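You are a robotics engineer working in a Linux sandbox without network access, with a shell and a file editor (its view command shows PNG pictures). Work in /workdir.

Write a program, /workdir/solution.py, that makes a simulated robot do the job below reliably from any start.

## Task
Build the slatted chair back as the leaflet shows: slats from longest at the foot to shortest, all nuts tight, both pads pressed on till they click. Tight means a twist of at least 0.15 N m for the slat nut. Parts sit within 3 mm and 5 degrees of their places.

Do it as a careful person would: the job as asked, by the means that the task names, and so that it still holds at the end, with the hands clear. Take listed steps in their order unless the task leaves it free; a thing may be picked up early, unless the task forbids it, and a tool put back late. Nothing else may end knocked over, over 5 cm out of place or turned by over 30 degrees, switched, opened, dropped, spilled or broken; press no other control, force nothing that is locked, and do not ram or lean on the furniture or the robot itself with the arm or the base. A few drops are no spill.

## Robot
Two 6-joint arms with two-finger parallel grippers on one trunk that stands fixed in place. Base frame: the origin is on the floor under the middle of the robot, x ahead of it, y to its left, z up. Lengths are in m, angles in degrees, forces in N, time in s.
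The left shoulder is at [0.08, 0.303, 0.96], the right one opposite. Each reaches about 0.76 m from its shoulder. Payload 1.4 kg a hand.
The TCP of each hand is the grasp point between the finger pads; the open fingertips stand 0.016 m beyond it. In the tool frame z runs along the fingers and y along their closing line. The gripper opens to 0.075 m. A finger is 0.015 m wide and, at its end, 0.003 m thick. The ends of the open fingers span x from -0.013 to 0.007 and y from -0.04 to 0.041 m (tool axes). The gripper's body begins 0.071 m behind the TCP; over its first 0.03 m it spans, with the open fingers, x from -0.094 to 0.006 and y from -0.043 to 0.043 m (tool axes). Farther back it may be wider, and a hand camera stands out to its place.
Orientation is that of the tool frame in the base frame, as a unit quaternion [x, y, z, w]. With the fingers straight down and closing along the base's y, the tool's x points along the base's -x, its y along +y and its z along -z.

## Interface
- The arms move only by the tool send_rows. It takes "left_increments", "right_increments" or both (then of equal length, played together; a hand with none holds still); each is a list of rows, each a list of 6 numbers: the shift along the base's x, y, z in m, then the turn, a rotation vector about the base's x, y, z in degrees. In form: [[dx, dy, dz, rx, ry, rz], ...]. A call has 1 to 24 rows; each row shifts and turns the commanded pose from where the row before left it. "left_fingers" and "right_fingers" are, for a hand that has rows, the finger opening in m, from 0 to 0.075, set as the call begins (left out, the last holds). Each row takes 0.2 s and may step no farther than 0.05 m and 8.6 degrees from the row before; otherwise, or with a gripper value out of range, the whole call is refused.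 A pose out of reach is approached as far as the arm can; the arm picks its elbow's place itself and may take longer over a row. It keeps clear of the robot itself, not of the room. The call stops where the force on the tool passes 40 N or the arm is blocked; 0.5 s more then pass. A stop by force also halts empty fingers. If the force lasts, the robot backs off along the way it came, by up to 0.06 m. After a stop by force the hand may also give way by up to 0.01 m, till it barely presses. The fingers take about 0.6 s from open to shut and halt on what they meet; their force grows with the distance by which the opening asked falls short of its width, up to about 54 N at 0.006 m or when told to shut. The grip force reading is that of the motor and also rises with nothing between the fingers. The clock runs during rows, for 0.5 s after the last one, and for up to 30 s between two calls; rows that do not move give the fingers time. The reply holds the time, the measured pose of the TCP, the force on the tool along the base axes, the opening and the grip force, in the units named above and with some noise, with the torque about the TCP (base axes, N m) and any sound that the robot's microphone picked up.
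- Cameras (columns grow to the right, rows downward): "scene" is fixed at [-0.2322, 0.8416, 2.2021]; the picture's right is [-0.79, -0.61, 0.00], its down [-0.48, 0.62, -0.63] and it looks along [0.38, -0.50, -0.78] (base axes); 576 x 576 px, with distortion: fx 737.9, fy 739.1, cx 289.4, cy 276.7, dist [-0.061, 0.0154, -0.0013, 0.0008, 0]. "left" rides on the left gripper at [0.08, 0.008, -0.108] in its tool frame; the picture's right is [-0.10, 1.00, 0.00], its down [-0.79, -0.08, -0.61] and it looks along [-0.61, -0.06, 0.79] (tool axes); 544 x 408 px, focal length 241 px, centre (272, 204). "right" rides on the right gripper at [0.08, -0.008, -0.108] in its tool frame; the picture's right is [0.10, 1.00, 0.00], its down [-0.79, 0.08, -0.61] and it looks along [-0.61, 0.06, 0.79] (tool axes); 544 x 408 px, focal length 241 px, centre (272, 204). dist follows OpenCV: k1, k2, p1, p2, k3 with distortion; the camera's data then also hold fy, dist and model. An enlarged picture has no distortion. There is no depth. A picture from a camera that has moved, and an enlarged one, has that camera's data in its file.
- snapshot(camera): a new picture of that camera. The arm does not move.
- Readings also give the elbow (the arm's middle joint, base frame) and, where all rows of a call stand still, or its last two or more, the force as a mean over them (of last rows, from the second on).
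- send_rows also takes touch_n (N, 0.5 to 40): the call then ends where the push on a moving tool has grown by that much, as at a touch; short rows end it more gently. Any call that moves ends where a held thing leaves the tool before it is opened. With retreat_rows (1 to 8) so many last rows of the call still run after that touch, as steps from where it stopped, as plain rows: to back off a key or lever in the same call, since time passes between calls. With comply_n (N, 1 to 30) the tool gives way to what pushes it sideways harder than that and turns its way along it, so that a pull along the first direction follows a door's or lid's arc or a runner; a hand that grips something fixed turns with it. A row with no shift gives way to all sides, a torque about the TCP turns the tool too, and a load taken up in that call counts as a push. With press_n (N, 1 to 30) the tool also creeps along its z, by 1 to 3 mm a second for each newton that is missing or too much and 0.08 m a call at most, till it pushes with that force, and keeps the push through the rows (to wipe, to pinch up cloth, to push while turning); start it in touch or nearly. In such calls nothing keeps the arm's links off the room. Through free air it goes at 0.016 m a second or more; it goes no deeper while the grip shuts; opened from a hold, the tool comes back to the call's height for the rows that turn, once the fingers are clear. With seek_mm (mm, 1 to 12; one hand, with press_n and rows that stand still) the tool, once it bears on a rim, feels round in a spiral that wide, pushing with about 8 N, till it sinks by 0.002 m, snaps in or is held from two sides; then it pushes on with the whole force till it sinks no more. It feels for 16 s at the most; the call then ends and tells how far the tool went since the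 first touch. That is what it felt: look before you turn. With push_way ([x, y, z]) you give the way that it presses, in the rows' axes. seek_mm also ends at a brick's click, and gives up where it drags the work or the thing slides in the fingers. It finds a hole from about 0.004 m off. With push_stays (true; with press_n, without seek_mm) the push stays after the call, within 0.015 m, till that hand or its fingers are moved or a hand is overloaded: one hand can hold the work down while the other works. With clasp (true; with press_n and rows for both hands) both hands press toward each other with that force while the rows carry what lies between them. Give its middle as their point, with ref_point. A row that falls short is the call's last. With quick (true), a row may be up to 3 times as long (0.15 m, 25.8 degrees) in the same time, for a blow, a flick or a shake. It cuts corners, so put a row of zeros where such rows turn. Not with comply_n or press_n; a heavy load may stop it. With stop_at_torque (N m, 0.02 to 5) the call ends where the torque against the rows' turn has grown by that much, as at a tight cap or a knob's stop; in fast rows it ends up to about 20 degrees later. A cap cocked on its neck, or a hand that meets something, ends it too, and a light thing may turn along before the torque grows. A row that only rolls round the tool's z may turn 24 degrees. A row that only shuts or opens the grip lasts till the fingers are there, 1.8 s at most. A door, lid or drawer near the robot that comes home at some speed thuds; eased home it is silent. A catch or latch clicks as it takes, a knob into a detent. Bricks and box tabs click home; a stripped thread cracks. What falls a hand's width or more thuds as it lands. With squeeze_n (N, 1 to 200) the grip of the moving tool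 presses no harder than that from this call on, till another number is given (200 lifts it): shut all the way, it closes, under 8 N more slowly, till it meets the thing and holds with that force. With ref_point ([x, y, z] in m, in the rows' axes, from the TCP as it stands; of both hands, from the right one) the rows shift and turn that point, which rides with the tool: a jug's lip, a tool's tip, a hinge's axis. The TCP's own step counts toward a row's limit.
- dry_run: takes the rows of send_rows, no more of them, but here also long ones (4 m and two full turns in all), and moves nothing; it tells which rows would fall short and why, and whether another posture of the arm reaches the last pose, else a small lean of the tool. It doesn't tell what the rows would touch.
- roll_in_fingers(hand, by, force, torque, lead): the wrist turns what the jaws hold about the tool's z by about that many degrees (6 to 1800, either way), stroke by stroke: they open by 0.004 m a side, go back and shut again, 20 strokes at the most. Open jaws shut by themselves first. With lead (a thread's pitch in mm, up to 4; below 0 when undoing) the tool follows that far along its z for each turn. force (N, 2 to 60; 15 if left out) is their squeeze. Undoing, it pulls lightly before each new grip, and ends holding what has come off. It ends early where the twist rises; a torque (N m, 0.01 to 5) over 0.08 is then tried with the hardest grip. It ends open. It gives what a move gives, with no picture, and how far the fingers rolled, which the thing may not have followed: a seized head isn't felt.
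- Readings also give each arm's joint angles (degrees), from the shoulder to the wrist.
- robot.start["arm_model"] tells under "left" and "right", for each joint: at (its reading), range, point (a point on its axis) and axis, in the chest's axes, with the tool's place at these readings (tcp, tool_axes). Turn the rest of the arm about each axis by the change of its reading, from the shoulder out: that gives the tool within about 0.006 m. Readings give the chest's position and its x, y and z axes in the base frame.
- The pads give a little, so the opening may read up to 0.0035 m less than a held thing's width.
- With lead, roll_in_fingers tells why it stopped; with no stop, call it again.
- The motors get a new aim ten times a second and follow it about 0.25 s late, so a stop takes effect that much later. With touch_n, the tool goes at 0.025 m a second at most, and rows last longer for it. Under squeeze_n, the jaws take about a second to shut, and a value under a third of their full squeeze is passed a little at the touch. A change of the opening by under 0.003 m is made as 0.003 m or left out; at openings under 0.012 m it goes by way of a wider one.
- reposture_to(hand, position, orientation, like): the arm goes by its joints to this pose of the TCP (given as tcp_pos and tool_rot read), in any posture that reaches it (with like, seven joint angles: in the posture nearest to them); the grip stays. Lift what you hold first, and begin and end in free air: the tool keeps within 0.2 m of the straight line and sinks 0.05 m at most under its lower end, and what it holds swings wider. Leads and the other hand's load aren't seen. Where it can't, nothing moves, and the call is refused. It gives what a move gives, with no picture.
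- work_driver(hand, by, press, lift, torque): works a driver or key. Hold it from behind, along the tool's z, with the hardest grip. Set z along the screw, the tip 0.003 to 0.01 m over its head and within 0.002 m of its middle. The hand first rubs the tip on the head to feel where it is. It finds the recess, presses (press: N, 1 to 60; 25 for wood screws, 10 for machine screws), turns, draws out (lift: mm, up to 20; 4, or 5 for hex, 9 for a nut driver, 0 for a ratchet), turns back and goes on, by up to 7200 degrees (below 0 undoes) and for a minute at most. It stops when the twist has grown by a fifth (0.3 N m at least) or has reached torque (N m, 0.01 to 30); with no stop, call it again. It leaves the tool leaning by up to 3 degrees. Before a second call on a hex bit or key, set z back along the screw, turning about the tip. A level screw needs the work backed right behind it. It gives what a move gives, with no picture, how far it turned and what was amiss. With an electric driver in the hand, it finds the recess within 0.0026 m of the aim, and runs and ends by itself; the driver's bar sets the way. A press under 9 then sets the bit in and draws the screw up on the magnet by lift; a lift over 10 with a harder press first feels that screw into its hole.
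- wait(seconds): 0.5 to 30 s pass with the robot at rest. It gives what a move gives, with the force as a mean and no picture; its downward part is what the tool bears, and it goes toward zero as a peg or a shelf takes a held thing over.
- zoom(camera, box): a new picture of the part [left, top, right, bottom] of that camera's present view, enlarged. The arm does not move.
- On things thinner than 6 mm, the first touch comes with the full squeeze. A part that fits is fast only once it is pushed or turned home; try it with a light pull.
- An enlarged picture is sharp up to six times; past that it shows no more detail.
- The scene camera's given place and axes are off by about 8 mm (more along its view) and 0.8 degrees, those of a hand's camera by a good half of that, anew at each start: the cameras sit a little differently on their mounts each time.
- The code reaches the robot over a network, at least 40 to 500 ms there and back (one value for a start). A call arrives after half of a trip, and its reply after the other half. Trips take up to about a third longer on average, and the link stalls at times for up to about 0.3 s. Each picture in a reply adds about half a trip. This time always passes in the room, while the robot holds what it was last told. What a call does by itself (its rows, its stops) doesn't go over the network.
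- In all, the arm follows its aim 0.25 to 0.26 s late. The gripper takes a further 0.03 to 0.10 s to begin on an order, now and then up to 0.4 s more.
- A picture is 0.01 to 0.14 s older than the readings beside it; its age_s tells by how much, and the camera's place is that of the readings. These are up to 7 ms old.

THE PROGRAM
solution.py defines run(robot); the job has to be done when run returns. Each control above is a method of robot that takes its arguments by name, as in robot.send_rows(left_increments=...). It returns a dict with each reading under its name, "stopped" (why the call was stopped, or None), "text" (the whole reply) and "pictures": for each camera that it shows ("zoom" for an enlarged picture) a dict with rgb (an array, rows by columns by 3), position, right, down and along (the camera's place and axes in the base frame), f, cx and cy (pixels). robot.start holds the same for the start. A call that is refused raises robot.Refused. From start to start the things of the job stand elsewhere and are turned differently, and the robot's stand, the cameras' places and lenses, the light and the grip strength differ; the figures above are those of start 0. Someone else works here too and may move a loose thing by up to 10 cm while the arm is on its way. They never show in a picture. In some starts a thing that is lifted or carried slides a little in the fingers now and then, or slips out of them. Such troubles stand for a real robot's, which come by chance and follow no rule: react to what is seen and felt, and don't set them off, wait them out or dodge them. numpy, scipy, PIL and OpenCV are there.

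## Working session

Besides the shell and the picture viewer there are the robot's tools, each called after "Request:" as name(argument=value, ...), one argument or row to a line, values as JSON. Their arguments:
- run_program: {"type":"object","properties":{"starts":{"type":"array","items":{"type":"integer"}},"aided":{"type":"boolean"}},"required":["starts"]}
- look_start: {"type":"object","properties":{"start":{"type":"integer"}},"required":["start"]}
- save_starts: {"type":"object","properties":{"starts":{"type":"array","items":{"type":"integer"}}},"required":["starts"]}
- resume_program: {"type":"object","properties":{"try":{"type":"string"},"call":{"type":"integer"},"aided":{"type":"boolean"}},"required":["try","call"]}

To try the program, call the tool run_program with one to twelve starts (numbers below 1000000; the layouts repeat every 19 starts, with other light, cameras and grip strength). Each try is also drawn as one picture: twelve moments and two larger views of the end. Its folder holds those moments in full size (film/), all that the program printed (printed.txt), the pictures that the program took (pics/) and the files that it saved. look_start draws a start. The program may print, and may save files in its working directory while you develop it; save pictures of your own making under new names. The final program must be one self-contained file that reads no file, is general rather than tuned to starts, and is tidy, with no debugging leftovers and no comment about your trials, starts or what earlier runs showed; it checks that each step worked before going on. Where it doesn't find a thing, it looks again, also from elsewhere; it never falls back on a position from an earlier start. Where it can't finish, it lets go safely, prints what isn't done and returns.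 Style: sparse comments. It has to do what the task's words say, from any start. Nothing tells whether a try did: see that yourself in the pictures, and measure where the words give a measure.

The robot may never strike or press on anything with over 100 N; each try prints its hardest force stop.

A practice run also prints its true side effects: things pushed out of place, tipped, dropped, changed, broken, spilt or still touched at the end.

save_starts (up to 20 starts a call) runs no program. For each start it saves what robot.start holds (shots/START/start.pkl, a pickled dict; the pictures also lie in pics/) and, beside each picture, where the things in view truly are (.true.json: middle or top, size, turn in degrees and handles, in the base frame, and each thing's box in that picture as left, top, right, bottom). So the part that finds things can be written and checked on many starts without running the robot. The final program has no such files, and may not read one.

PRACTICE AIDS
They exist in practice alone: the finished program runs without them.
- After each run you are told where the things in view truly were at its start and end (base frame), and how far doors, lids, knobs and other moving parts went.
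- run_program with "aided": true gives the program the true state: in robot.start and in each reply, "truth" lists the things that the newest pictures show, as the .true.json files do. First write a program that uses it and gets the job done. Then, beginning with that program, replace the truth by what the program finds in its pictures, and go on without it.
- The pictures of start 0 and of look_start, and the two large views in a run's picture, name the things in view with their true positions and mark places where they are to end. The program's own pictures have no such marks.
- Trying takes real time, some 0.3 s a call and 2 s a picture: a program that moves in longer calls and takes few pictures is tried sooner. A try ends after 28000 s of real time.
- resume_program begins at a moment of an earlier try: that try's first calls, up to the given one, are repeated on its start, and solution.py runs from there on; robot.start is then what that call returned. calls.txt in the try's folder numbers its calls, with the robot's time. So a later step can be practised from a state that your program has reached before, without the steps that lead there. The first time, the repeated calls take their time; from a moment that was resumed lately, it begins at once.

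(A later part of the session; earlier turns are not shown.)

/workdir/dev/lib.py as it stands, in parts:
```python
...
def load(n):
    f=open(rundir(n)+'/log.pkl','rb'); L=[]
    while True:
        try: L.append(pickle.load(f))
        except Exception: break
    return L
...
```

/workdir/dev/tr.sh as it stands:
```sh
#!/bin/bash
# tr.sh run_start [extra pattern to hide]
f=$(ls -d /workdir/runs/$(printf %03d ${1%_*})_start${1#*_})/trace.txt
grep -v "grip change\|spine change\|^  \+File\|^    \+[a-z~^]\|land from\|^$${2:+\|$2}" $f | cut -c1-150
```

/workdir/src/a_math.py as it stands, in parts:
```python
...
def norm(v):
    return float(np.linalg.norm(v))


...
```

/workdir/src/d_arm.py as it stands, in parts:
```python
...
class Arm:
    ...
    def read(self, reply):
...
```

View /workdir/tmp/a.png

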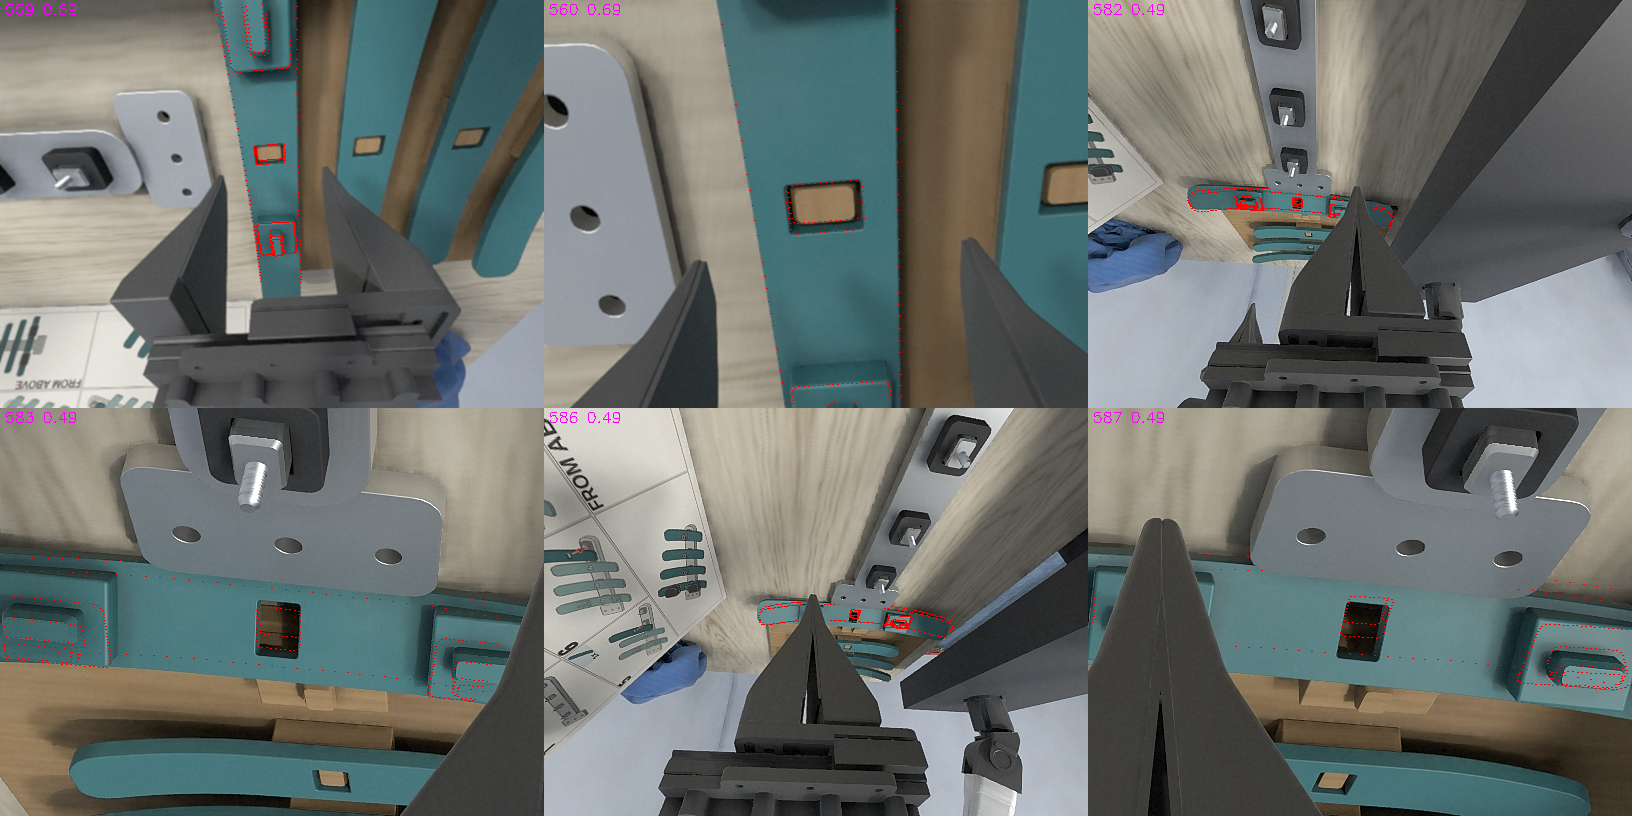

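```bash
cd /workdir && cat > /tmp/v.py <<'E'
exec(open('/workdir/dev/lib.py').read())
for run in ('30_0','30_1','30_6','30_7','30_8','30_14'):
    L=load(run); last={}
    print('##',run,len(L))
    for i,(n,k,r) in enumerate(L):
        for t in r.get('truth',[]) or []:
            if 'centre' not in t: continue
            c=np.array(t['centre']); nm=t['name']
            if nm in last and norm(c-last[nm][1])>.02 and not any(w in nm for w in('spine',)):
                if abs(c[2]-last[nm][1][2])<.02 and c[2]<.775 and last[nm][1][2]<.775 and abs(c[1]-last[nm][1][1])<.15: print('  ',last[nm][0],'->',i,nm,last[nm][1]*1000,'->',c*1000)
            last[nm]=(i,c)
L=load('30_1')
print([ (t['name'],t['centre']) for t in L[0][2]['truth'] if 'centre' in t])
print(L[564][1],L[564][2]['text'][:900])
E
python3 /tmp/v.py; dev/tr.sh 30_1 | awk '/ 268 /{p=1} /===== extra long/{exit} p' | grep -v "sight\|pushed\|landed\|none at" | head -40
```

```text
## 30_0 971
   0 -> 0 rubber buffer [ 367. -435.  746.] -> [ 357. -541.  746.]
   0 -> 0 rubber buffer [ 357. -541.  746.] -> [ 431. -474.  755.]
   0 -> 0 rubber buffer [ 431. -474.  755.] -> [ 350. -339.  746.]
   0 -> 0 slat nut [ 494. -346.  762.] -> [ 494. -410.  762.]
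   0 -> 0 slat nut [ 494. -410.  762.] -> [ 494. -474.  762.]
   0 -> 0 slat nut [ 494. -474.  762.] -> [ 494. -538.  762.]
   0 -> 0 lumbar pad [ 568. -382.  763.] -> [ 568. -502.  763.]
   0 -> 1 rubber buffer [ 350. -339.  746.] -> [ 367. -435.  746.]
   1 -> 1 rubber buffer [ 367. -435.  746.] -> [ 357. -541.  746.]
   1 -> 1 rubber buffer [ 357. -541.  746.] -> [ 431. -474.  755.]
   1 -> 1 rubber buffer [ 431. -474.  755.] -> [ 350. -339.  746.]
   1 -> 1 slat nut [ 494. -346.  762.] -> [ 494. -410.  762.]
   1 -> 1 slat nut [ 494. -410.  762.] -> [ 494. -474.  762.]
   1 -> 1 slat nut [ 494. -474.  762.] -> [ 494. -538.  762.]
   0 -> 1 lumbar pad [ 568. -502.  763.] -> [ 568. -382.  763.]
   1 -> 1 lumbar pad [ 568. -382.  763.] -> [ 568. -502.  763.]
   1 -> 2 rubber buffer [ 350. -339.  746.] -> [ 367. -435.  746.]
   2 -> 2 rubber buffer [ 367. -435.  746.] -> [ 357. -541.  746.]
   2 -> 2 rubber buffer [ 357. -541.  746.] -> [ 431. -474.  755.]
   2 -> 2 rubber buffer [ 431. -474.  755.] -> [ 350. -339.  746.]
   2 -> 2 slat nut [ 494. -346.  762.] -> [ 494. -410.  762.]
   2 -> 2 slat nut [ 494. -410.  762.] -> [ 494. -474.  762.]
   2 -> 2 slat nut [ 494. -474.  762.] -> [ 494. -538.  762.]
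   1 -> 2 lumbar pad [ 568. -502.  763.] -> [ 568. -382.  763.]
   2 -> 2 lumbar pad [ 568. -382.  763.] -> [ 568. -502.  763.]
   2 -> 3 rubber buffer [ 350. -339.  746.] -> [ 367. -435.  746.]
   3 -> 3 rubber buffer [ 367. -435.  746.] -> [ 357. -541.  746.]
   3 -> 3 rubber buffer [ 357. -541.  746.] -> [ 431. -474.  755.]
   3 -> 3 rubber buffer [ 431. -474.  755.] -> [ 350. -339.  746.]
   3 -> 3 slat nut [ 494. -346.  762.] -> [ 494. -410.  762.]
   3 -> 3 slat nut [ 494. -410.  762.] -> [ 494. -474.  762.]
   3 -> 3 slat nut [ 494. -474.  762.] -> [ 494. -538.  762.]
   2 -> 3 lumbar pad [ 568. -502.  763.] -> [ 568. -382.  763.]
   3 -> 3 lumbar pad [ 568. -382.  763.] -> [ 568. -502.  763.]
   3 -> 4 rubber buffer [ 350. -339.  746.] -> [ 367. -435.  746.]
   4 -> 4 rubber buffer [ 367. -435.  746.] -> [ 357. -541.  746.]
   4 -> 4 rubber buffer [ 357. -541.  746.] -> [ 431. -474.  755.]
   4 -> 4 rubber buffer [ 431. -474.  755.] -> [ 350. -339.  746.]
   4 -> 4 slat nut [ 494. -346.  762.] -> [ 494. -410.  762.]
   4 -> 4 slat nut [ 494. -410.  762.] -> [ 494. -474.  762.]
   4 -> 4 slat nut [ 494. -474.  762.] -> [ 494. -538.  762.]
   3 -> 4 lumbar pad [ 568. -502.  763.] -> [ 568. -382.  763.]
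   4 -> 4 lumbar pad [ 568. -382.  763.] -> [ 568. -502.  763.]
   4 -> 5 rubber buffer [ 350. -339.  746.] -> [ 367. -435.  746.]
   5 -> 5 rubber buffer [ 367. -435.  746.] -> [ 357. -541.  746.]
   5 -> 5 rubber buffer [ 357. -541.  746.] -> [ 431. -474.  755.]
   5 -> 5 rubber buffer [ 431. -474.  755.] -> [ 350. -339.  746.]
   5 -> 5 slat nut [ 494. -346.  762.] -> [ 494. -410.  762.]
   5 -> 5 slat nut [ 494. -410.  762.] -> [ 494. -474.  762.]
   5 -> 5 slat nut [ 494. -474.  762.] -> [ 494. -538.  762.]
   4 -> 5 lumbar pad [ 568. -502.  763.] -> [ 568. -382.  763.]
   5 -> 5 lumbar pad [ 568. -382.  763.] -> [ 568. -502.  763.]
   5 -> 6 rubber buffer [ 350. -339.  746.] -> [ 367. -435.  746.]
   6 -> 6 rubber buffer [ 367. -435.  746.] -> [ 357. -541.  746.]
   6 -> 6 rubber buffer [ 357. -541.  746.] -> [ 431. -474.  755.]
   6 -> 6 rubber buffer [ 431. -474.  755.] -> [ 350. -339.  746.]
   6 -> 6 slat nut [ 494. -346.  762.] -> [ 494. -410.  762.]
   6 -> 6 slat nut [ 494. -410.  762.] -> [ 494. -474.  762.]
   6 -> 6 slat nut [ 494. -474.  762.] -> [ 494. -538.  762.]
   5 -> 6 lumbar pad [ 568. -502.  763.] -> [ 568. -382.  763.]
   6 -> 6 lumbar pad [ 568. -382.  763.] -> [ 568. -502.  763.]
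   6 -> 7 rubber buffer [ 350. -339.  746.] -> [ 367. -435.  746.]
   7 -> 7 rubber buffer [ 367. -435.  746.] -> [ 357. -541.  746.]
   7 -> 7 rubber buffer [ 357. -541.  746.] -> [ 431. -474.  755.]
   7 -> 7 rubber buffer [ 431. -474.  755.] -> [ 350. -339.  746.]
   7 -> 7 slat nut [ 494. -346.  762.] -> [ 494. -410.  762.]
   7 -> 7 slat nut [ 494. -410.  762.] -> [ 494. -474.  762.]
   7 -> 7 slat nut [ 494. -474.  762.] -> [ 494. -538.  762.]
   6 -> 7 lumbar pad [ 568. -502.  763.] -> [ 568. -382.  763.]
   7 -> 7 lumbar pad [ 568. -382.  763.] -> [ 568. -502.  763.]
   7 -> 8 rubber buffer [ 350. -339.  746.] -> [ 367. -435.  746.]
   8 -> 8 rubber buffer [ 367. -435.  746.] -> [ 357. -541.  746.]
   8 -> 8 rubber buffer [ 357. -541.  746.] -> [ 431. -474.  755.]
   8 -> 8 rubber buffer [ 431. -474.  755.] -> [ 350. -339.  746.]
   8 -> 8 slat nut [ 494. -346.  762.] -> [ 494. -410.  762.]
   8 -> 8 slat nut [ 494. -410.  762.] -> [ 494. -474.  762.]
   8 -> 8 slat nut [ 494. -474.  762.] -> [ 494. -538.  762.]
   7 -> 8 lumbar pad [ 568. -502.  763.] -> [ 568. -382.  763.]
   8 -> 8 lumbar pad [ 568. -382.  763.] -> [ 568. -502.  763.]
   8 -> 9 rubber buffer [ 350. -339.  746.] -> [ 367. -435.  746.]
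   9 -> 9 rubber buffer [ 367. -435.  746.] -> [ 357. -541.  746.]
   9 -> 9 rubber buffer [ 357. -541.  746.] -> [ 431. -474.  755.]
   9 -> 9 rubber buffer [ 431. -474.  755.] -> [ 350. -339.  746.]
   9 -> 9 slat nut [ 494. -346.  762.] -> [ 494. -410.  762.]
   9 -> 9 slat nut [ 494. -410.  762.] -> [ 494. -474.  762.]
   9 -> 9 slat nut [ 494. -474.  762.] -> [ 494. -538.  762.]
   8 -> 9 lumbar pad [ 568. -502.  763.] -> [ 568. -382.  763.]
   9 -> 9 lumbar pad [ 568. -382.  763.] -> [ 568. -502.  763.]
   9 -> 10 rubber buffer [ 350. -339.  746.] -> [ 367. -435.  746.]
   10 -> 10 rubber buffer [ 367. -435.  746.] -> [ 357. -541.  746.]
   10 -> 10 rubber buffer [ 357. -541.  746.] -> [ 431. -474.  755.]
   10 -> 10 rubber buffer [ 431. -474.  755.] -> [ 350. -339.  746.]
   10 -> 10 slat nut [ 494. -346.  762.] -> [ 494. -410.  762.]
   10 -> 10 slat nut [ 494. -410.  762.] -> [ 494. -474.  762.]
   10 -> 10 slat nut [ 494. -474.  762.] -> [ 494. -538.  762.]
   9 -> 10 lumbar pad [ 568. -502.  763.] -> [ 568. -382.  763.]
   10 -> 10 lumbar pad [ 568. -382.  763.] -> [ 568. -502.  763.]
   10 -> 11 rubber buffer [ 350. -339.  746.] -> [ 367. -435.  746.]
   11 -> 11 rubber buffer [ 367. -435.  746.] -> [ 357. -541.  746.]
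   11 -> 11 rubber buffer [ 357. -541.  746.] -> [ 431. -474.  755.]
   11 -> 11 rubber buffer [ 431. -474.  755.] -> [ 350. -339.  746.]
   11 -> 11 slat nut [ 494. -346.  762.] -> [ 494. -410.  762.]
   11 -> 11 slat nut [ 494. -410.  762.] -> [ 494. -474.  762.]
   11 -> 11 slat nut [ 494. -474.  762.] -> [ 494. -538.  762.]
   10 -> 11 lumbar pad [ 568. -502.  763.] -> [ 568. -382.  763.]
   11 -> 11 lumbar pad [ 568. -382.  763.] -> [ 568. -502.  763.]
   11 -> 12 rubber buffer [ 350. -339.  746.] -> [ 367. -435.  746.]
   12 -> 12 rubber buffer [ 367. -435.  746.] -> [ 357. -541.  746.]
   12 -> 12 rubber buffer [ 357. -541.  746.] -> [ 431. -474.  755.]
   12 -> 12 rubber buffer [ 431. -474.  755.] -> [ 350. -339.  746.]
   12 -> 12 slat nut [ 494. -346.  762.] -> [ 494. -410.  762.]
   12 -> 12 slat nut [ 494. -410.  762.] -> [ 494. -474.  762.]
   12 -> 12 slat nut [ 494. -474.  762.] -> [ 494. -538.  762.]
   11 -> 12 lumbar pad [ 568. -502.  763.] -> [ 568. -382.  763.]
   12 -> 12 lumbar pad [ 568. -382.  763.] -> [ 568. -502.  763.]
   12 -> 13 rubber buffer [ 350. -339.  746.] -> [ 367. -435.  746.]
   13 -> 13 rubber buffer [ 367. -435.  746.] -> [ 357. -541.  746.]
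   13 -> 13 rubber buffer [ 357. -541.  746.] -> [ 431. -474.  755.]
   13 -> 13 rubber buffer [ 431. -474.  755.] -> [ 350. -339.  746.]
   13 -> 13 slat nut [ 494. -346.  762.] -> [ 494. -410.  762.]
   13 -> 13 slat nut [ 494. -410.  762.] -> [ 494. -474.  762.]
   13 -> 13 slat nut [ 494. -474.  762.] -> [ 494. -538.  762.]
   12 -> 13 lumbar pad [ 568. -502.  763.] -> [ 568. -382.  763.]
   13 -> 13 lumbar pad [ 568. -382.  763.] -> [ 568. -502.  763.]
   13 -> 14 rubber buffer [ 350. -339.  746.] -> [ 367. -435.  746.]
   14 -> 14 rubber buffer [ 367. -435.  746.] -> [ 357. -541.  746.]
   14 -> 14 rubber buffer [ 357. -541.  746.] -> [ 431. -474.  755.]
   14 -> 14 rubber buffer [ 431. -474.  755.] -> [ 350. -339.  746.]
   14 -> 14 slat nut [ 494. -346.  762.] -> [ 494. -410.  762.]
   14 -> 14 slat nut [ 494. -410.  762.] -> [ 494. -474.  762.]
   14 -> 14 slat nut [ 494. -474.  762.] -> [ 494. -538.  762.]
   13 -> 14 lumbar pad [ 568. -502.  763.] -> [ 568. -382.  763.]
   14 -> 14 lumbar pad [ 568. -382.  763.] -> [ 568. -502.  763.]
   14 -> 15 rubber buffer [ 350. -339.  746.] -> [ 367. -435.  746.]
   15 -> 15 rubber buffer [ 367. -435.  746.] -> [ 357. -541.  746.]
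   15 -> 15 rubber buffer [ 357. -541.  746.] -> [ 431. -474.  755.]
   15 -> 15 rubber buffer [ 431. -474.  755.] -> [ 350. -339.  746.]
   15 -> 15 slat nut [ 494. -346.  762.] -> [ 494. -410.  762.]
   15 -> 15 slat nut [ 494. -410.  762.] -> [ 494. -474.  762.]
   15 -> 15 slat nut [ 494. -474.  762.] -> [ 494. -538.  762.]
   14 -> 15 lumbar pad [ 568. -502.  763.] -> [ 568. -382.  763.]
   15 -> 15 lumbar pad [ 568. -382.  763.] -> [ 568. -502.  763.]
   15 -> 16 rubber buffer [ 350. -339.  746.] -> [ 367. -435.  746.]
   16 -> 16 rubber buffer [ 367. -435.  746.] -> [ 357. -541.  746.]
   16 -> 16 rubber buffer [ 357. -541.  746.] -> [ 431. -474.  755.]
   16 -> 16 rubber buffer [ 431. -474.  755.] -> [ 350. -339.  746.]
   16 -> 16 slat nut [ 494. -346.  762.] -> [ 494. -410.  762.]
   16 -> 16 slat nut [ 494. -410.  762.] -> [ 494. -474.  762.]
   16 -> 16 slat nut [ 494. -474.  762.] -> [ 494. -538.  762.]
   15 -> 16 lumbar pad [ 568. -502.  763.] -> [ 568. -382.  763.]
   16 -> 16 lumbar pad [ 568. -382.  763.] -> [ 568. -502.  763.]
   16 -> 17 rubber buffer [ 350. -339.  746.] -> [ 367. -435.  746.]
   17 -> 17 rubber buffer [ 367. -435.  746.] -> [ 357. -541.  746.]
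   17 -> 17 rubber buffer [ 357. -541.  746.] -> [ 431. -474.  755.]
   17 -> 17 rubber buffer [ 431. -474.  755.] -> [ 350. -339.  746.]
   17 -> 17 slat nut [ 494. -346.  762.] -> [ 494. -410.  762.]
   17 -> 17 slat nut [ 494. -410.  762.] -> [ 494. -474.  762.]
   17 -> 17 slat nut [ 494. -474.  762.] -> [ 494. -538.  762.]
   16 -> 17 lumbar pad [ 568. -502.  763.] -> [ 568. -382.  763.]
   17 -> 17 lumbar pad [ 568. -382.  763.] -> [ 568. -502.  763.]
   17 -> 18 rubber buffer [ 350. -339.  746.] -> [ 367. -435.  746.]
   18 -> 18 rubber buffer [ 367. -435.  746.] -> [ 357. -541.  746.]
   18 -> 18 rubber buffer [ 357. -541.  746.] -> [ 431. -474.  755.]
   18 -> 18 rubber buffer [ 431. -474.  755.] -> [ 350. -339.  746.]
   18 -> 18 slat nut [ 494. -346.  762.] -> [ 494. -410.  762.]
   18 -> 18 slat nut [ 494. -410.  762.] -> [ 494. -474.  762.]
   18 -> 18 slat nut [ 494. -474.  762.] -> [ 494. -538.  762.]
   17 -> 18 lumbar pad [ 568. -502.  763.] -> [ 568. -382.  763.]
   18 -> 18 lumbar pad [ 568. -382.  763.] -> [ 568. -502.  763.]
   18 -> 19 rubber buffer [ 350. -339.  746.] -> [ 367. -435.  746.]
   19 -> 19 rubber buffer [ 367. -435.  746.] -> [ 357. -541.  746.]
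   19 -> 19 rubber buffer [ 357. -541.  746.] -> [ 431. -474.  755.]
   19 -> 19 rubber buffer [ 431. -474.  755.] -> [ 350. -339.  746.]
   19 -> 19 slat nut [ 494. -346.  762.] -> [ 494. -410.  762.]
   19 -> 19 slat nut [ 494. -410.  762.] -> [ 494. -474.  762.]
   19 -> 19 slat nut [ 494. -474.  762.] -> [ 494. -538.  762.]
   18 -> 19 lumbar pad [ 568. -502.  763.] -> [ 568. -382.  763.]
   19 -> 19 lumbar pad [ 568. -382.  763.] -> [ 568. -502.  763.]
   19 -> 20 rubber buffer [ 350. -339.  746.] -> [ 367. -435.  746.]
   20 -> 20 rubber buffer [ 367. -435.  746.] -> [ 357. -541.  746.]
   20 -> 20 rubber buffer [ 357. -541.  746.] -> [ 431. -474.  755.]
   20 -> 20 rubber buffer [ 431. -474.  755.] -> [ 350. -339.  746.]
   20 -> 20 slat nut [ 494. -346.  762.] -> [ 494. -410.  762.]
   20 -> 20 slat nut [ 494. -410.  762.] -> [ 494. -474.  762.]
   20 -> 20 slat nut [ 494. -474.  762.] -> [ 494. -538.  762.]
   19 -> 20 lumbar pad [ 568. -502.  763.] -> [ 568. -382.  763.]
   20 -> 20 lumbar pad [ 568. -382.  763.] -> [ 568. -502.  763.]
   20 -> 21 rubber buffer [ 350. -339.  746.] -> [ 367. -435.  746.]
   21 -> 21 rubber buffer [ 367. -435.  746.] -> [ 357. -541.  746.]
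   21 -> 21 rubber buffer [ 357. -541.  746.] -> [ 431. -474.  755.]
   21 -> 21 rubber buffer [ 431. -474.  755.] -> [ 350. -339.  746.]
   21 -> 21 slat nut [ 494. -346.  762.] -> [ 494. -410.  762.]
   21 -> 21 slat nut [ 494. -410.  762.] -> [ 494. -474.  762.]
   21 -> 21 slat nut [ 494. -474.  762.] -> [ 494. -538.  762.]
   20 -> 21 lumbar pad [ 568. -502.  763.] -> [ 568. -382.  763.]
   21 -> 21 lumbar pad [ 568. -382.  763.] -> [ 568. -502.  763.]
   21 -> 22 rubber buffer [ 350. -339.  746.] -> [ 367. -435.  746.]
   22 -> 22 rubber buffer [ 367. -435.  746.] -> [ 357. -541.  746.]
   22 -> 22 rubber buffer [ 357. -541.  746.] -> [ 431. -474.  755.]
   22 -> 22 rubber buffer [ 431. -474.  755.] -> [ 350. -339.  746.]
   22 -> 22 slat nut [ 494. -346.  762.] -> [ 494. -410.  762.]
   22 -> 22 slat nut [ 494. -410.  762.] -> [ 494. -474.  762.]
   22 -> 22 slat nut [ 494. -474.  762.] -> [ 494. -538.  762.]
   21 -> 22 lumbar pad [ 568. -502.  763.] -> [ 568. -382.  763.]
   22 -> 22 lumbar pad [ 568. -382.  763.] -> [ 568. -502.  763.]
   22 -> 23 rubber buffer [ 350. -339.  746.] -> [ 367. -435.  746.]
   23 -> 23 rubber buffer [ 367. -435.  746.] -> [ 357. -541.  746.]
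   23 -> 23 rubber buffer [ 357. -541.  746.] -> [ 431. -474.  755.]
   23 -> 23 rubber buffer [ 431. -474.  755.] -> [ 350. -339.  746.]
   23 -> 23 slat nut [ 494. -346.  762.] -> [ 494. -410.  762.]
   23 -> 23 slat nut [ 494. -410.  762.] -> [ 494. -474.  762.]
   23 -> 23 slat nut [ 494. -474.  762.] -> [ 494. -538.  762.]
   22 -> 23 lumbar pad [ 568. -502.  763.] -> [ 568. -382.  763.]
   23 -> 23 lumbar pad [ 568. -382.  763.] -> [ 568. -502.  763.]
   23 -> 24 rubber buffer [ 350. -339.  746.] -> [ 367. -435.  746.]
   24 -> 24 rubber buffer [ 367. -435.  746.] -> [ 357. -541.  746.]
   24 -> 24 rubber buffer [ 357. -541.  746.] -> [ 431. -474.  755.]
   24 -> 24 rubber buffer [ 431. -474.  755.] -> [ 350. -339.  746.]
   24 -> 24 slat nut [ 494. -346.  762.] -> [ 494. -410.  762.]
   24 -> 24 slat nut [ 494. -410.  762.] -> [ 494. -474.  762.]
   24 -> 24 slat nut [ 494. -474.  762.] -> [ 494. -538.  762.]
   23 -> 24 lumbar pad [ 568. -502.  763.] -> [ 568. -382.  763.]
   24 -> 24 lumbar pad [ 568. -382.  763.] -> [ 568. -502.  763.]
   24 -> 25 rubber buffer [ 350. -339.  746.] -> [ 367. -435.  746.]
   25 -> 25 rubber buffer [ 367. -435.  746.] -> [ 357. -541.  746.]
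   25 -> 25 rubber buffer [ 357. -541.  746.] -> [ 431. -474.  755.]
   25 -> 25 rubber buffer [ 431. -474.  755.] -> [ 350. -339.  746.]
   25 -> 25 slat nut [ 494. -346.  762.] -> [ 494. -410.  762.]
< truncated lines 230-28070 >
...> [ 494. -326.  762.]
   540 -> 540 rubber buffer [336. -54. 762.] -> [334.  26. 762.]
   540 -> 540 rubber buffer [331. 186. 762.] -> [332. 106. 762.]
   540 -> 540 slat nut [ 494. -134.  762.] -> [ 494. -198.  762.]
   540 -> 540 slat nut [ 494. -198.  762.] -> [ 494. -262.  762.]
   540 -> 540 slat nut [ 494. -262.  762.] -> [ 494. -326.  762.]
   541 -> 541 rubber buffer [336. -54. 762.] -> [334.  26. 762.]
   541 -> 541 rubber buffer [331. 186. 762.] -> [332. 106. 762.]
   541 -> 541 slat nut [ 494. -134.  762.] -> [ 494. -198.  762.]
   541 -> 541 slat nut [ 494. -198.  762.] -> [ 494. -262.  762.]
   541 -> 541 slat nut [ 494. -262.  762.] -> [ 494. -326.  762.]
   542 -> 542 rubber buffer [336. -54. 762.] -> [334.  26. 762.]
   542 -> 542 rubber buffer [331. 186. 762.] -> [332. 106. 762.]
   542 -> 542 slat nut [ 494. -134.  762.] -> [ 494. -198.  762.]
   542 -> 542 slat nut [ 494. -198.  762.] -> [ 494. -262.  762.]
   542 -> 542 slat nut [ 494. -262.  762.] -> [ 494. -326.  762.]
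   543 -> 543 rubber buffer [336. -54. 762.] -> [334.  26. 762.]
   543 -> 543 rubber buffer [331. 186. 762.] -> [332. 106. 762.]
   543 -> 543 slat nut [ 494. -134.  762.] -> [ 494. -198.  762.]
   543 -> 543 slat nut [ 494. -198.  762.] -> [ 494. -262.  762.]
   543 -> 543 slat nut [ 494. -262.  762.] -> [ 494. -326.  762.]
   544 -> 544 rubber buffer [336. -54. 762.] -> [334.  26. 762.]
   544 -> 544 rubber buffer [331. 186. 762.] -> [332. 106. 762.]
   544 -> 544 slat nut [ 494. -134.  762.] -> [ 494. -198.  762.]
   544 -> 544 slat nut [ 494. -198.  762.] -> [ 494. -262.  762.]
   544 -> 544 slat nut [ 494. -262.  762.] -> [ 494. -326.  762.]
   545 -> 545 rubber buffer [336. -54. 762.] -> [334.  26. 762.]
   545 -> 545 rubber buffer [331. 186. 762.] -> [332. 106. 762.]
   545 -> 545 slat nut [ 494. -134.  762.] -> [ 494. -198.  762.]
   545 -> 545 slat nut [ 494. -198.  762.] -> [ 494. -262.  762.]
   545 -> 545 slat nut [ 494. -262.  762.] -> [ 494. -326.  762.]
   546 -> 546 rubber buffer [336. -54. 762.] -> [334.  26. 762.]
   546 -> 546 rubber buffer [331. 186. 762.] -> [332. 106. 762.]
   546 -> 546 slat nut [ 494. -134.  762.] -> [ 494. -198.  762.]
   546 -> 546 slat nut [ 494. -198.  762.] -> [ 494. -262.  762.]
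   546 -> 546 slat nut [ 494. -262.  762.] -> [ 494. -326.  762.]
   547 -> 547 rubber buffer [336. -54. 762.] -> [334.  26. 762.]
   547 -> 547 rubber buffer [331. 186. 762.] -> [332. 106. 762.]
   547 -> 547 slat nut [ 494. -134.  762.] -> [ 494. -198.  762.]
   547 -> 547 slat nut [ 494. -198.  762.] -> [ 494. -262.  762.]
   547 -> 547 slat nut [ 494. -262.  762.] -> [ 494. -326.  762.]
   548 -> 548 rubber buffer [336. -54. 762.] -> [334.  26. 762.]
   548 -> 548 rubber buffer [331. 186. 762.] -> [332. 106. 762.]
   548 -> 548 slat nut [ 494. -134.  762.] -> [ 494. -198.  762.]
   548 -> 548 slat nut [ 494. -198.  762.] -> [ 494. -262.  762.]
   548 -> 548 slat nut [ 494. -262.  762.] -> [ 494. -326.  762.]
   549 -> 549 rubber buffer [336. -54. 762.] -> [334.  26. 762.]
   549 -> 549 rubber buffer [331. 186. 762.] -> [332. 106. 762.]
   549 -> 549 slat nut [ 494. -134.  762.] -> [ 494. -198.  762.]
   549 -> 549 slat nut [ 494. -198.  762.] -> [ 494. -262.  762.]
   549 -> 549 slat nut [ 494. -262.  762.] -> [ 494. -326.  762.]
   550 -> 550 rubber buffer [336. -54. 762.] -> [334.  26. 762.]
   550 -> 550 rubber buffer [331. 186. 762.] -> [332. 106. 762.]
   550 -> 550 slat nut [ 494. -134.  762.] -> [ 494. -198.  762.]
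   550 -> 550 slat nut [ 494. -198.  762.] -> [ 494. -262.  762.]
   550 -> 550 slat nut [ 494. -262.  762.] -> [ 494. -326.  762.]
   551 -> 551 rubber buffer [336. -54. 762.] -> [334.  26. 762.]
   551 -> 551 rubber buffer [331. 186. 762.] -> [332. 106. 762.]
   551 -> 551 slat nut [ 494. -134.  762.] -> [ 494. -198.  762.]
   551 -> 551 slat nut [ 494. -198.  762.] -> [ 494. -262.  762.]
   551 -> 551 slat nut [ 494. -262.  762.] -> [ 494. -326.  762.]
   552 -> 552 rubber buffer [336. -54. 762.] -> [334.  26. 762.]
   552 -> 552 rubber buffer [331. 186. 762.] -> [332. 106. 762.]
   552 -> 552 slat nut [ 494. -134.  762.] -> [ 494. -198.  762.]
   552 -> 552 slat nut [ 494. -198.  762.] -> [ 494. -262.  762.]
   552 -> 552 slat nut [ 494. -262.  762.] -> [ 494. -326.  762.]
   553 -> 553 rubber buffer [336. -54. 762.] -> [334.  26. 762.]
   553 -> 553 rubber buffer [331. 186. 762.] -> [332. 106. 762.]
   553 -> 553 slat nut [ 494. -134.  762.] -> [ 494. -198.  762.]
   553 -> 553 slat nut [ 494. -198.  762.] -> [ 494. -262.  762.]
   553 -> 553 slat nut [ 494. -262.  762.] -> [ 494. -326.  762.]
   554 -> 554 rubber buffer [336. -54. 762.] -> [334.  26. 762.]
   554 -> 554 rubber buffer [331. 186. 762.] -> [332. 106. 762.]
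   554 -> 554 slat nut [ 494. -134.  762.] -> [ 494. -198.  762.]
   554 -> 554 slat nut [ 494. -198.  762.] -> [ 494. -262.  762.]
   554 -> 554 slat nut [ 494. -262.  762.] -> [ 494. -326.  762.]
   555 -> 555 rubber buffer [336. -54. 762.] -> [334.  26. 762.]
   555 -> 555 rubber buffer [331. 186. 762.] -> [332. 106. 762.]
   555 -> 555 slat nut [ 494. -134.  762.] -> [ 494. -198.  762.]
   555 -> 555 slat nut [ 494. -198.  762.] -> [ 494. -262.  762.]
   555 -> 555 slat nut [ 494. -262.  762.] -> [ 494. -326.  762.]
   556 -> 556 rubber buffer [336. -54. 762.] -> [334.  26. 762.]
   556 -> 556 rubber buffer [331. 186. 762.] -> [332. 106. 762.]
   556 -> 556 slat nut [ 494. -134.  762.] -> [ 494. -198.  762.]
   556 -> 556 slat nut [ 494. -198.  762.] -> [ 494. -262.  762.]
   556 -> 556 slat nut [ 494. -262.  762.] -> [ 494. -326.  762.]
   557 -> 557 rubber buffer [336. -54. 762.] -> [334.  26. 762.]
   557 -> 557 rubber buffer [331. 186. 762.] -> [332. 106. 762.]
   557 -> 557 slat nut [ 494. -134.  762.] -> [ 494. -198.  762.]
   557 -> 557 slat nut [ 494. -198.  762.] -> [ 494. -262.  762.]
   557 -> 557 slat nut [ 494. -262.  762.] -> [ 494. -326.  762.]
   558 -> 558 rubber buffer [336. -54. 762.] -> [334.  26. 762.]
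   558 -> 558 rubber buffer [331. 186. 762.] -> [332. 106. 762.]
   558 -> 558 slat nut [ 494. -134.  762.] -> [ 494. -198.  762.]
   558 -> 558 slat nut [ 494. -198.  762.] -> [ 494. -262.  762.]
   558 -> 558 slat nut [ 494. -262.  762.] -> [ 494. -326.  762.]
   559 -> 559 rubber buffer [336. -54. 762.] -> [334.  26. 762.]
   559 -> 559 rubber buffer [331. 186. 762.] -> [332. 106. 762.]
   559 -> 559 slat nut [ 494. -134.  762.] -> [ 494. -198.  762.]
   559 -> 559 slat nut [ 494. -198.  762.] -> [ 494. -262.  762.]
   559 -> 559 slat nut [ 494. -262.  762.] -> [ 494. -326.  762.]
   560 -> 560 rubber buffer [336. -54. 762.] -> [334.  26. 762.]
   560 -> 560 rubber buffer [331. 186. 762.] -> [332. 106. 762.]
   560 -> 560 slat nut [ 494. -134.  762.] -> [ 494. -198.  762.]
   560 -> 560 slat nut [ 494. -198.  762.] -> [ 494. -262.  762.]
   560 -> 560 slat nut [ 494. -262.  762.] -> [ 494. -326.  762.]
   561 -> 561 rubber buffer [336. -54. 762.] -> [334.  26. 762.]
   561 -> 561 rubber buffer [331. 186. 762.] -> [332. 106. 762.]
   561 -> 561 slat nut [ 494. -134.  762.] -> [ 494. -198.  762.]
   561 -> 561 slat nut [ 494. -198.  762.] -> [ 494. -262.  762.]
   561 -> 561 slat nut [ 494. -262.  762.] -> [ 494. -326.  762.]
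   562 -> 562 rubber buffer [336. -54. 762.] -> [334.  26. 762.]
   562 -> 562 rubber buffer [331. 186. 762.] -> [332. 106. 762.]
   562 -> 562 slat nut [ 494. -134.  762.] -> [ 494. -198.  762.]
   562 -> 562 slat nut [ 494. -198.  762.] -> [ 494. -262.  762.]
   562 -> 562 slat nut [ 494. -262.  762.] -> [ 494. -326.  762.]
   563 -> 563 rubber buffer [336. -54. 762.] -> [334.  26. 762.]
   563 -> 563 rubber buffer [331. 186. 762.] -> [332. 106. 762.]
   563 -> 563 slat nut [ 494. -134.  762.] -> [ 494. -198.  762.]
   563 -> 563 slat nut [ 494. -198.  762.] -> [ 494. -262.  762.]
   563 -> 563 slat nut [ 494. -262.  762.] -> [ 494. -326.  762.]
   564 -> 564 rubber buffer [336. -54. 762.] -> [334.  26. 762.]
   564 -> 564 rubber buffer [331. 186. 762.] -> [332. 106. 762.]
   564 -> 564 slat nut [ 494. -134.  762.] -> [ 494. -198.  762.]
   564 -> 564 slat nut [ 494. -198.  762.] -> [ 494. -262.  762.]
   564 -> 564 slat nut [ 494. -262.  762.] -> [ 494. -326.  762.]
   565 -> 565 rubber buffer [336. -54. 762.] -> [334.  26. 762.]
   565 -> 565 rubber buffer [331. 186. 762.] -> [332. 106. 762.]
   565 -> 565 slat nut [ 494. -134.  762.] -> [ 494. -198.  762.]
   565 -> 565 slat nut [ 494. -198.  762.] -> [ 494. -262.  762.]
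   565 -> 565 slat nut [ 494. -262.  762.] -> [ 494. -326.  762.]
   566 -> 566 rubber buffer [336. -54. 762.] -> [334.  26. 762.]
   566 -> 566 rubber buffer [331. 186. 762.] -> [332. 106. 762.]
   566 -> 566 slat nut [ 494. -134.  762.] -> [ 494. -198.  762.]
   566 -> 566 slat nut [ 494. -198.  762.] -> [ 494. -262.  762.]
   566 -> 566 slat nut [ 494. -262.  762.] -> [ 494. -326.  762.]
   567 -> 567 rubber buffer [336. -54. 762.] -> [334.  26. 762.]
   567 -> 567 rubber buffer [331. 186. 762.] -> [332. 106. 762.]
   567 -> 567 slat nut [ 494. -134.  762.] -> [ 494. -198.  762.]
   567 -> 567 slat nut [ 494. -198.  762.] -> [ 494. -262.  762.]
   567 -> 567 slat nut [ 494. -262.  762.] -> [ 494. -326.  762.]
   568 -> 568 rubber buffer [336. -54. 762.] -> [334.  26. 762.]
   568 -> 568 rubber buffer [331. 186. 762.] -> [332. 106. 762.]
   568 -> 568 slat nut [ 494. -134.  762.] -> [ 494. -198.  762.]
   568 -> 568 slat nut [ 494. -198.  762.] -> [ 494. -262.  762.]
   568 -> 568 slat nut [ 494. -262.  762.] -> [ 494. -326.  762.]
   569 -> 569 rubber buffer [336. -54. 762.] -> [334.  26. 762.]
   569 -> 569 rubber buffer [331. 186. 762.] -> [332. 106. 762.]
   569 -> 569 slat nut [ 494. -134.  762.] -> [ 494. -198.  762.]
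   569 -> 569 slat nut [ 494. -198.  762.] -> [ 494. -262.  762.]
   569 -> 569 slat nut [ 494. -262.  762.] -> [ 494. -326.  762.]
[('backrest spine', [0.325, 0.001, 0.764]), ('rubber buffer', [0.233, -0.436, 0.746]), ('extra long slat', [0.325, 0.234, 0.778]), ('rubber buffer', [0.239, -0.327, 0.746]), ('long slat', [0.325, 0.444, 0.774]), ('rubber buffer', [0.34, -0.405, 0.755]), ('medium slat', [0.325, 0.374, 0.772]), ('rubber buffer', [0.227, -0.218, 0.746]), ('short slat', [0.325, 0.304, 0.769]), ('slat nut', [0.388, -0.24, 0.762]), ('slat nut', [0.388, -0.304, 0.762]), ('slat nut', [0.388, -0.368, 0.762]), ('slat nut', [0.38, -0.458, 0.756]), ('lumbar pad', [0.462, -0.276, 0.763]), ('lumbar pad', [0.462, -0.396, 0.763]), ('buffer board', [0.4, -0.336, 0.751])]
{'left_increments': [[0.011283165254111438, -0.00213122108777003, 0.008858535069817486, -0.5047641964977596, -1.5756604498214282, 0.006283562263444688], [-0.00035063554125575047, 0.0001889461205556997, 0.018070760420261567, 0.0005022138213126377, 0.00018867891935363948, 1.055241333544597e-05], [0.00042108095829629377, 0.0021397641929411237, 1.400128341022544e-05, 0.011680627520825812, 0.017669897371087772, -0.46905975471114725], [-0.0007442308180615198, 0.0003889777632087865, 0.03726353036805852, 0.0010319622768391148, 0.0003949246506808971, 2.1738684668567874e-05], [0.0, 0.0, 0.0, 0.0, 0.0, 0.0], [0.0, 0.0, 0.0, 0.0, 0.0, 0.0], [0.0, 0.0, 0.0, 0.0, 0.0, 0.0], [0.0, 0.0, 0.0, 0.0, 0.0, 0.0]]} time: 1004.1
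left_tcp_pos: [0.3273, 0.2349, 0.8255]
left_tool_rot: [0.026, 1.0, 0.016, 0.001]
left_ft_force: [-0.3, -0.4, -1.6]
left_mean force: [-0.15, -0.04, -1.4]
left_torque: [0.04, -0.06, 0.0]
left_gripper_width: 0.0
left_gripper_force: 35.8
left_joint angles: [13.2, 20.2, 0.0, 117.8, 42.3, 91.8, 10.1]
left_elbow: [0.1681, 0.275, 1.2079]
right_tcp_pos: [0.2405, -0.5763, 0.9063]
right_tool_rot: [0.407, 0.913, -0.01, -0.002]
right_ft_force: [-1.5, 1.8, -0.3]
right_mean force: [-1.26, 1.95, -0.34]
right_torque: [0.02, -0.03, 0.0]
right_gripper_width: 0.0
right_gripper_force: 31.9
right_joint angles: [-55.4, 23.5, 0.0, 92.8, 63.2, 91.0, -7.3]
right_elbow: [0.1312, -0.403, 1.2019]
left joints allow a turn about the tool's z of: [130.0, -110.0]
chest position: [-0.0, 0.0, 0.9601]
chest axes: [[1.0, 0.0, 0.0], [0.0, 1.0, 0.0], [0.0, 0.0, 1.0]]
stopped in row 8 (left hand): the held thing l
 269  387.1 TROUBLE in pick : the buffer is not where it was
 269  387.1 recover
 271  392.3 ===== buffer 4
 280  402.1 recognise buffer 0.52 n 269 [619.56  99.18 750.37] yaw -130.4 slope 0.5 moved [ 7.56 -0.82  2.03 -0.13  0.49 94.6 ]
 280  402.1 plan [619.56  99.18 750.37] yaw -130.4 slope 0.5 cost inf None
 290  413.9 recognise buffer 0.53 n 480 [655.25 154.67 730.4 ] yaw 4.7 slope 1.3 moved [ 33.25  12.67 -17.94  -1.27   0.42   4.71]
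 290  413.9 plan [655.25 154.67 730.4 ] yaw 4.7 slope 1.3 cost inf None
 291  413.9 recognise buffer 0.52 n 474 [738.67 162.81 727.45] yaw 5.5 slope 1.4 moved [ 40.67  16.81 -20.89  -1.32  -0.42   5.47]
 291  413.9 plan [738.67 162.81 727.45] yaw 5.5 slope 1.4 cost inf None
 292  413.9 recognise buffer 0.60 n 428 [669.87 394.22 736.19] yaw -7.3 slope 9.3 moved [  9.87  14.22 -12.15  -7.53   5.5   -7.26]
 292  413.9 plan [669.87 394.22 736.19] yaw -7.3 slope 9.3 cost inf None
 304  433.7 recognise buffer 0.55 n 160 [ 460.56 -283.37  761.34] yaw -81.8 slope 16.0 moved [ -1.44  -3.37  13.   -16.14  13.39 142.05]
 304  433.7 plan [ 460.56 -283.37  761.34] yaw -81.8 slope 16.0 cost 1.5 ('right', 'tool yaw -82 tilt 15 lean 6')
 308  439.0 recognise buffer 0.63 n 236 [ 449.45 -397.39  751.15] yaw -73.0 slope 14.6 moved [ -8.55  14.61   2.81  19.59  -4.   150.93]
 310  439.0 recognise buffer 0.52 n 544 [ 590.73 -319.84  734.11] yaw 1.5 slope 20.7 moved [ 14.73 -15.84 -14.23 -20.7    0.66   1.45]
 311  439.0 plan [ 449.45 -397.39  751.15] yaw -73.0 slope 14.6 cost 1.2 ('right', 'tool yaw 16 tilt -1 lean 10')
 320  446.8 TROUBLE in pick : the buffer is not where it was
 320  446.8 recover
 322  452.6 ===== buffer 4
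 337  465.2 recognise buffer 0.59 n 432 [659.92 379.55 740.27] yaw 177.5 slope 7.7 moved [-0.08  5.55 -8.07 -0.32  8.5  87.33]
 337  465.2 plan [659.92 379.55 740.27] yaw 177.5 slope 7.7 cost inf None
 351  480.7 recognise buffer 0.56 n 436 [662.49 390.14 736.26] yaw -175.3 slope 4.9 moved [  4.49  26.14 -12.08   3.09   4.58  94.6 ]
 351  480.7 plan [662.49 390.14 736.26] yaw -175.3 slope 4.9 cost inf None
 352  480.7 recognise buffer 0.76 n 550 [ 206.33 -221.92  747.83] yaw 87.9 slope 0.4 moved [ 0.33  2.08 -0.51 -0.35  0.06 -2.07]
 352  480.7 plan [ 206.33 -221.92  747.83] yaw 87.9 slope 0.4 cost 0.3 ('right', 'tool yaw -2 tilt -0 lean -0')
 355  486.8 recognise buffer 0.82 n 526 [ 206.01 -221.72  747.38] yaw 87.9 slope 0.4 moved [-0.32  0.2  -0.45  0.18  0.3  -0.06]
 355  486.8 plan [ 206.01 -221.72  747.38] yaw 87.9 slope 0.4 cost 0.2 ('right', 'tool yaw -2 tilt -0 lean -0')
 358  493.1 grasp right miss [-2.11  0.38 -1.54  0.24  0.18  0.02] width 34.4
 361  495.3 insert right
 381  516.5 recognise buffer 0.82 n 420 [ 299.66 -155.99  764.  ] yaw -93.2 slope 0.0 moved [-0.34 -0.03  2.1   0.04 -0.24  0.02]
 381  516.5 checked [ 0.42 -0.03  0.17  0.04 -0.24  0.02]
```

```bash
cd /workdir && dev/tr.sh 30_7 | grep -v "sight\|pushed\|landed\|none at\|TOUCH" | head -70 | cut -c1-130
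```

```text
  53  141.9 calibrated [336.53 109.25 746.29] yaw -94.4 slope 0.0 [array([ 2.42, -1.26,  3.32, -0.35, -0.66, -0.29]), array([ 2.93
  60  158.3 grasp right miss [ 1.    2.1   0.56  0.25 -0.19  0.07] width 55.9
  65  166.8 pulled [317.32 109.14 747.73] yaw -96.0 slope 0.2
  83  207.2 ===== buffer 1
  86  211.1 recognise buffer 0.79 n 533 [ 276.16 -167.66  750.54] yaw 154.0 slope 0.5 moved [  0.16   0.34   1.25  -0.49   0.27 10
  86  211.1 plan [ 276.16 -167.66  750.54] yaw 154.0 slope 0.5 cost 1.5 ('left', 'tool yaw -116 tilt 10 lean 0')
  91  224.7 recognise buffer 0.82 n 524 [ 275.4  -166.94  749.03] yaw 154.1 slope 0.3 moved [-0.76  0.72 -1.51  0.65  0.    0.13]
  91  224.7 plan [ 275.4  -166.94  749.03] yaw 154.1 slope 0.3 cost 1.3 ('left', 'tool yaw -116 tilt 10 lean 0')
  95  235.7 TROUBLE in grasp : the fingers did not close on the buffer
  95  235.7 recover
  98  241.9 ===== buffer 1
 104  257.5 recognise buffer 0.81 n 490 [ 339.07 -328.72  759.51] yaw 89.1 slope 0.3 moved [-10.93   7.28  10.22  -0.27   0.19  89
 104  257.5 plan [ 339.07 -328.72  759.51] yaw 89.1 slope 0.3 cost 3.8 ('right', 'tool yaw -91 tilt 20 lean 0')
 107  264.2 recognise buffer 0.82 n 484 [ 339.01 -331.83  760.87] yaw 89.0 slope 0.3 moved [-0.06 -3.11  1.36  0.09 -0.21 -0.09]
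 107  264.2 plan [ 339.01 -331.83  760.87] yaw 89.0 slope 0.3 cost 3.3 ('right', 'tool yaw -91 tilt 20 lean 0')
 110  271.9 grasp right miss [-1.36 -0.06 -1.16 -0.03  0.06  0.07] width 30.599999999999998
 113  274.1 insert right
 117  283.8 TROUBLE in go : the right hand does not reach
 117  283.8 recover
 118  286.3 ===== buffer 1
 120  286.3 relay right
 127  301.0 plan [307.36  -2.99 763.93] yaw 174.0 slope 0.2 cost 0.1 ('left', 'tool yaw -96 tilt 0 lean 0')
 132  314.8 recognise buffer 0.82 n 436 [306.35  -3.58 763.81] yaw 175.1 slope 0.2 moved [-1.01 -0.59 -0.11  0.33  0.02  1.06]
 132  314.8 plan [306.35  -3.58 763.81] yaw 175.1 slope 0.2 cost 3.4 ('left', 'tool yaw -95 tilt -0 lean 0')
 135  322.0 grasp left miss [ 0.6   0.4   0.19 -0.19 -0.13  0.29] width 34.5
 138  324.4 insert left
 158  353.6 recognise buffer 0.81 n 422 [328.56 195.81 764.54] yaw -96.5 slope 0.1 moved [-0.36 -0.    0.94 -0.09 -0.35 -0.38]
 158  353.6 checked [ 0.01 -0.09  0.01 -0.09 -0.35 -0.38]
 158  353.6 ===== buffer 2
 162  362.4 recognise buffer 0.83 n 536 [ 340.22 -220.33  760.27] yaw 12.2 slope 0.3 moved [-7.78 -6.33 10.98 -0.34 -0.1  12.2 ]
 162  362.4 plan [ 340.22 -220.33  760.27] yaw 12.2 slope 0.3 cost 0.5 ('right', 'tool yaw 12 tilt 10 lean -0')
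 165  367.4 recognise buffer 0.83 n 516 [ 340.56 -220.14  759.42] yaw 12.0 slope 0.4 moved [ 0.33  0.19 -0.85 -0.11  0.26 -0.22]
 165  367.4 plan [ 340.56 -220.14  759.42] yaw 12.0 slope 0.4 cost 0.4 ('right', 'tool yaw 12 tilt 10 lean -0')
 168  375.0 grasp right miss [-0.71 -1.05 -0.24 -0.18  0.11  0.01] width 30.8
 171  377.3 insert right
 216  438.5 recognise buffer 0.83 n 392 [318.37 116.25 765.7 ] yaw -95.3 slope 0.2 moved [-0.07 -1.51  1.99 -0.27 -0.06  0.57]
 216  438.5 checked [-0.02 -0.11 -0.07 -0.27 -0.06  0.57]
 216  438.5 ===== buffer 3
 219  444.9 recognise buffer 0.68 n 409 [674.1  518.12 740.17] yaw 86.9 slope 20.7 moved [-3.9  18.12 -9.12  5.34 20.46 41.4 ]
 219  444.9 plan [674.1  518.12 740.17] yaw 86.9 slope 20.7 cost inf None
 221  444.9 recognise buffer 0.57 n 464 [ 460.32 -177.76  747.09] yaw 92.2 slope 17.8 moved [-15.68  12.24  -2.2    1.33  17.71   
 221  444.9 plan [ 460.32 -177.76  747.09] yaw 92.2 slope 17.8 cost 1.7 ('right', 'tool yaw 91 tilt 11 lean 18')
 225  453.1 recognise buffer 0.80 n 474 [ 234.43 -127.3   752.21] yaw 154.8 slope 0.5 moved [-3.57  2.7   2.92 -0.46 -0.09 19.78]
 226  453.1 recognise buffer 0.54 n 470 [ 223.46 -232.32  727.4 ] yaw 89.0 slope 7.2 moved [-30.54   5.68 -21.89   5.37  -4.82  -0
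 227  453.1 recognise buffer 0.55 n 464 [605.47 -47.86 757.3 ] yaw 150.2 slope 18.5 moved [ -6.53 -19.86   8.01 -17.38  18.06 148.
 229  453.1 plan [605.47 -47.86 757.3 ] yaw 150.2 slope 18.5 cost inf None
 229  453.1 TROUBLE in pick : there is no way to take the buffer
 229  453.1 recover
 231  461.3 ===== buffer 3
 237  466.4 recognise buffer 0.52 n 540 [ 468.19 -272.69  756.39] yaw 179.9 slope 11.1 moved [ -5.81  11.31   7.1    5.66 -10.9   
 237  466.4 plan [ 468.19 -272.69  756.39] yaw 179.9 slope 11.1 cost 2.9 ('right', 'tool yaw -0 tilt 3 lean 11')
 241  473.2 recognise buffer 0.53 n 496 [ 502.41 -274.61  755.35] yaw 84.0 slope 14.2 moved [-7.59 -0.61  6.05 -7.54 12.06 -5.98]
 242  473.2 recognise buffer 0.56 n 456 [ 483.03 -319.96  760.33] yaw -1.4 slope 0.1 moved [ 3.03  4.04 11.04  0.12  0.05 -1.4 ]
 246  473.2 recognise buffer 0.51 n 492 [ 499.79 -137.32  755.58] yaw 1.1 slope 1.3 moved [ -4.21 -11.32   6.29  -1.26   0.03   1.
 246  473.2 plan [ 502.41 -274.61  755.35] yaw 84.0 slope 14.2 cost 5.2 ('right', 'tool yaw -96 tilt 8 lean -12')
 250  484.6 recognise buffer 0.55 n 366 [ 470.54 -197.22  768.89] yaw -1.9 slope 28.2 moved [ 8.54  4.78 19.6  28.19 -1.22 -1.85]
 251  484.6 recognise buffer 0.53 n 520 [ 471.78 -350.43  743.16] yaw -0.8 slope 15.0 moved [-6.22 -4.43 -6.13 -5.51 13.93 -0.81]
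 252  484.6 recognise buffer 0.55 n 518 [ 483.09 -291.77  738.9 ] yaw 88.9 slope 10.8 moved [ -0.91  -7.77 -10.39   0.31  11.94  8
 253  484.6 plan [ 483.09 -291.77  738.9 ] yaw 88.9 slope 10.8 cost 7.4 ('right', 'tool yaw -1 tilt -8 lean -7')
 257  494.6 recognise buffer 0.52 n 552 [ 473.83 -190.45  756.43] yaw 88.3 slope 12.9 moved [ -6.17   1.55   7.14  -2.71 -14.03  8
 258  494.6 recognise buffer 0.51 n 523 [ 482.57 -323.26  755.56] yaw -3.0 slope 0.5 moved [ 6.57  0.74  6.27 -0.46  0.11 -2.98]
 259  494.6 recognise buffer 0.53 n 490 [ 472.9  -284.72  755.21] yaw 86.4 slope 12.3 moved [ -1.1  -10.72   5.92  -4.44 -11.42  -
 260  494.6 recognise buffer 0.51 n 538 [ 505.97 -138.99  754.27] yaw 174.8 slope 0.8 moved [  5.97 -10.99   4.98   1.14   0.45 17
 262  494.6 plan [ 472.9  -284.72  755.21] yaw 86.4 slope 12.3 cost 7.7 ('right', 'tool yaw -3 tilt 22 lean -4')
 269  505.6 recognise buffer 0.54 n 530 [ 484.58 -187.58  742.44] yaw -7.1 slope 0.4 moved [ 4.58  2.42 -6.85  0.34  0.16 -7.09]
 272  505.6 plan [ 484.58 -187.58  742.44] yaw -7.1 slope 0.4 cost 6.5 ('right', 'tool yaw 83 tilt 0 lean 0')
 275  520.9 TROUBLE in grasp : the fingers do not get down beside the buffer
 275  520.9 recover
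 278  526.4 ===== buffer 3
 286  532.1 recognise buffer 0.54 n 502 [ 476.93 -304.29  733.11] yaw 98.1 slope 12.7 moved [ -1.07  13.71 -16.18  14.28  -2.04  9
```

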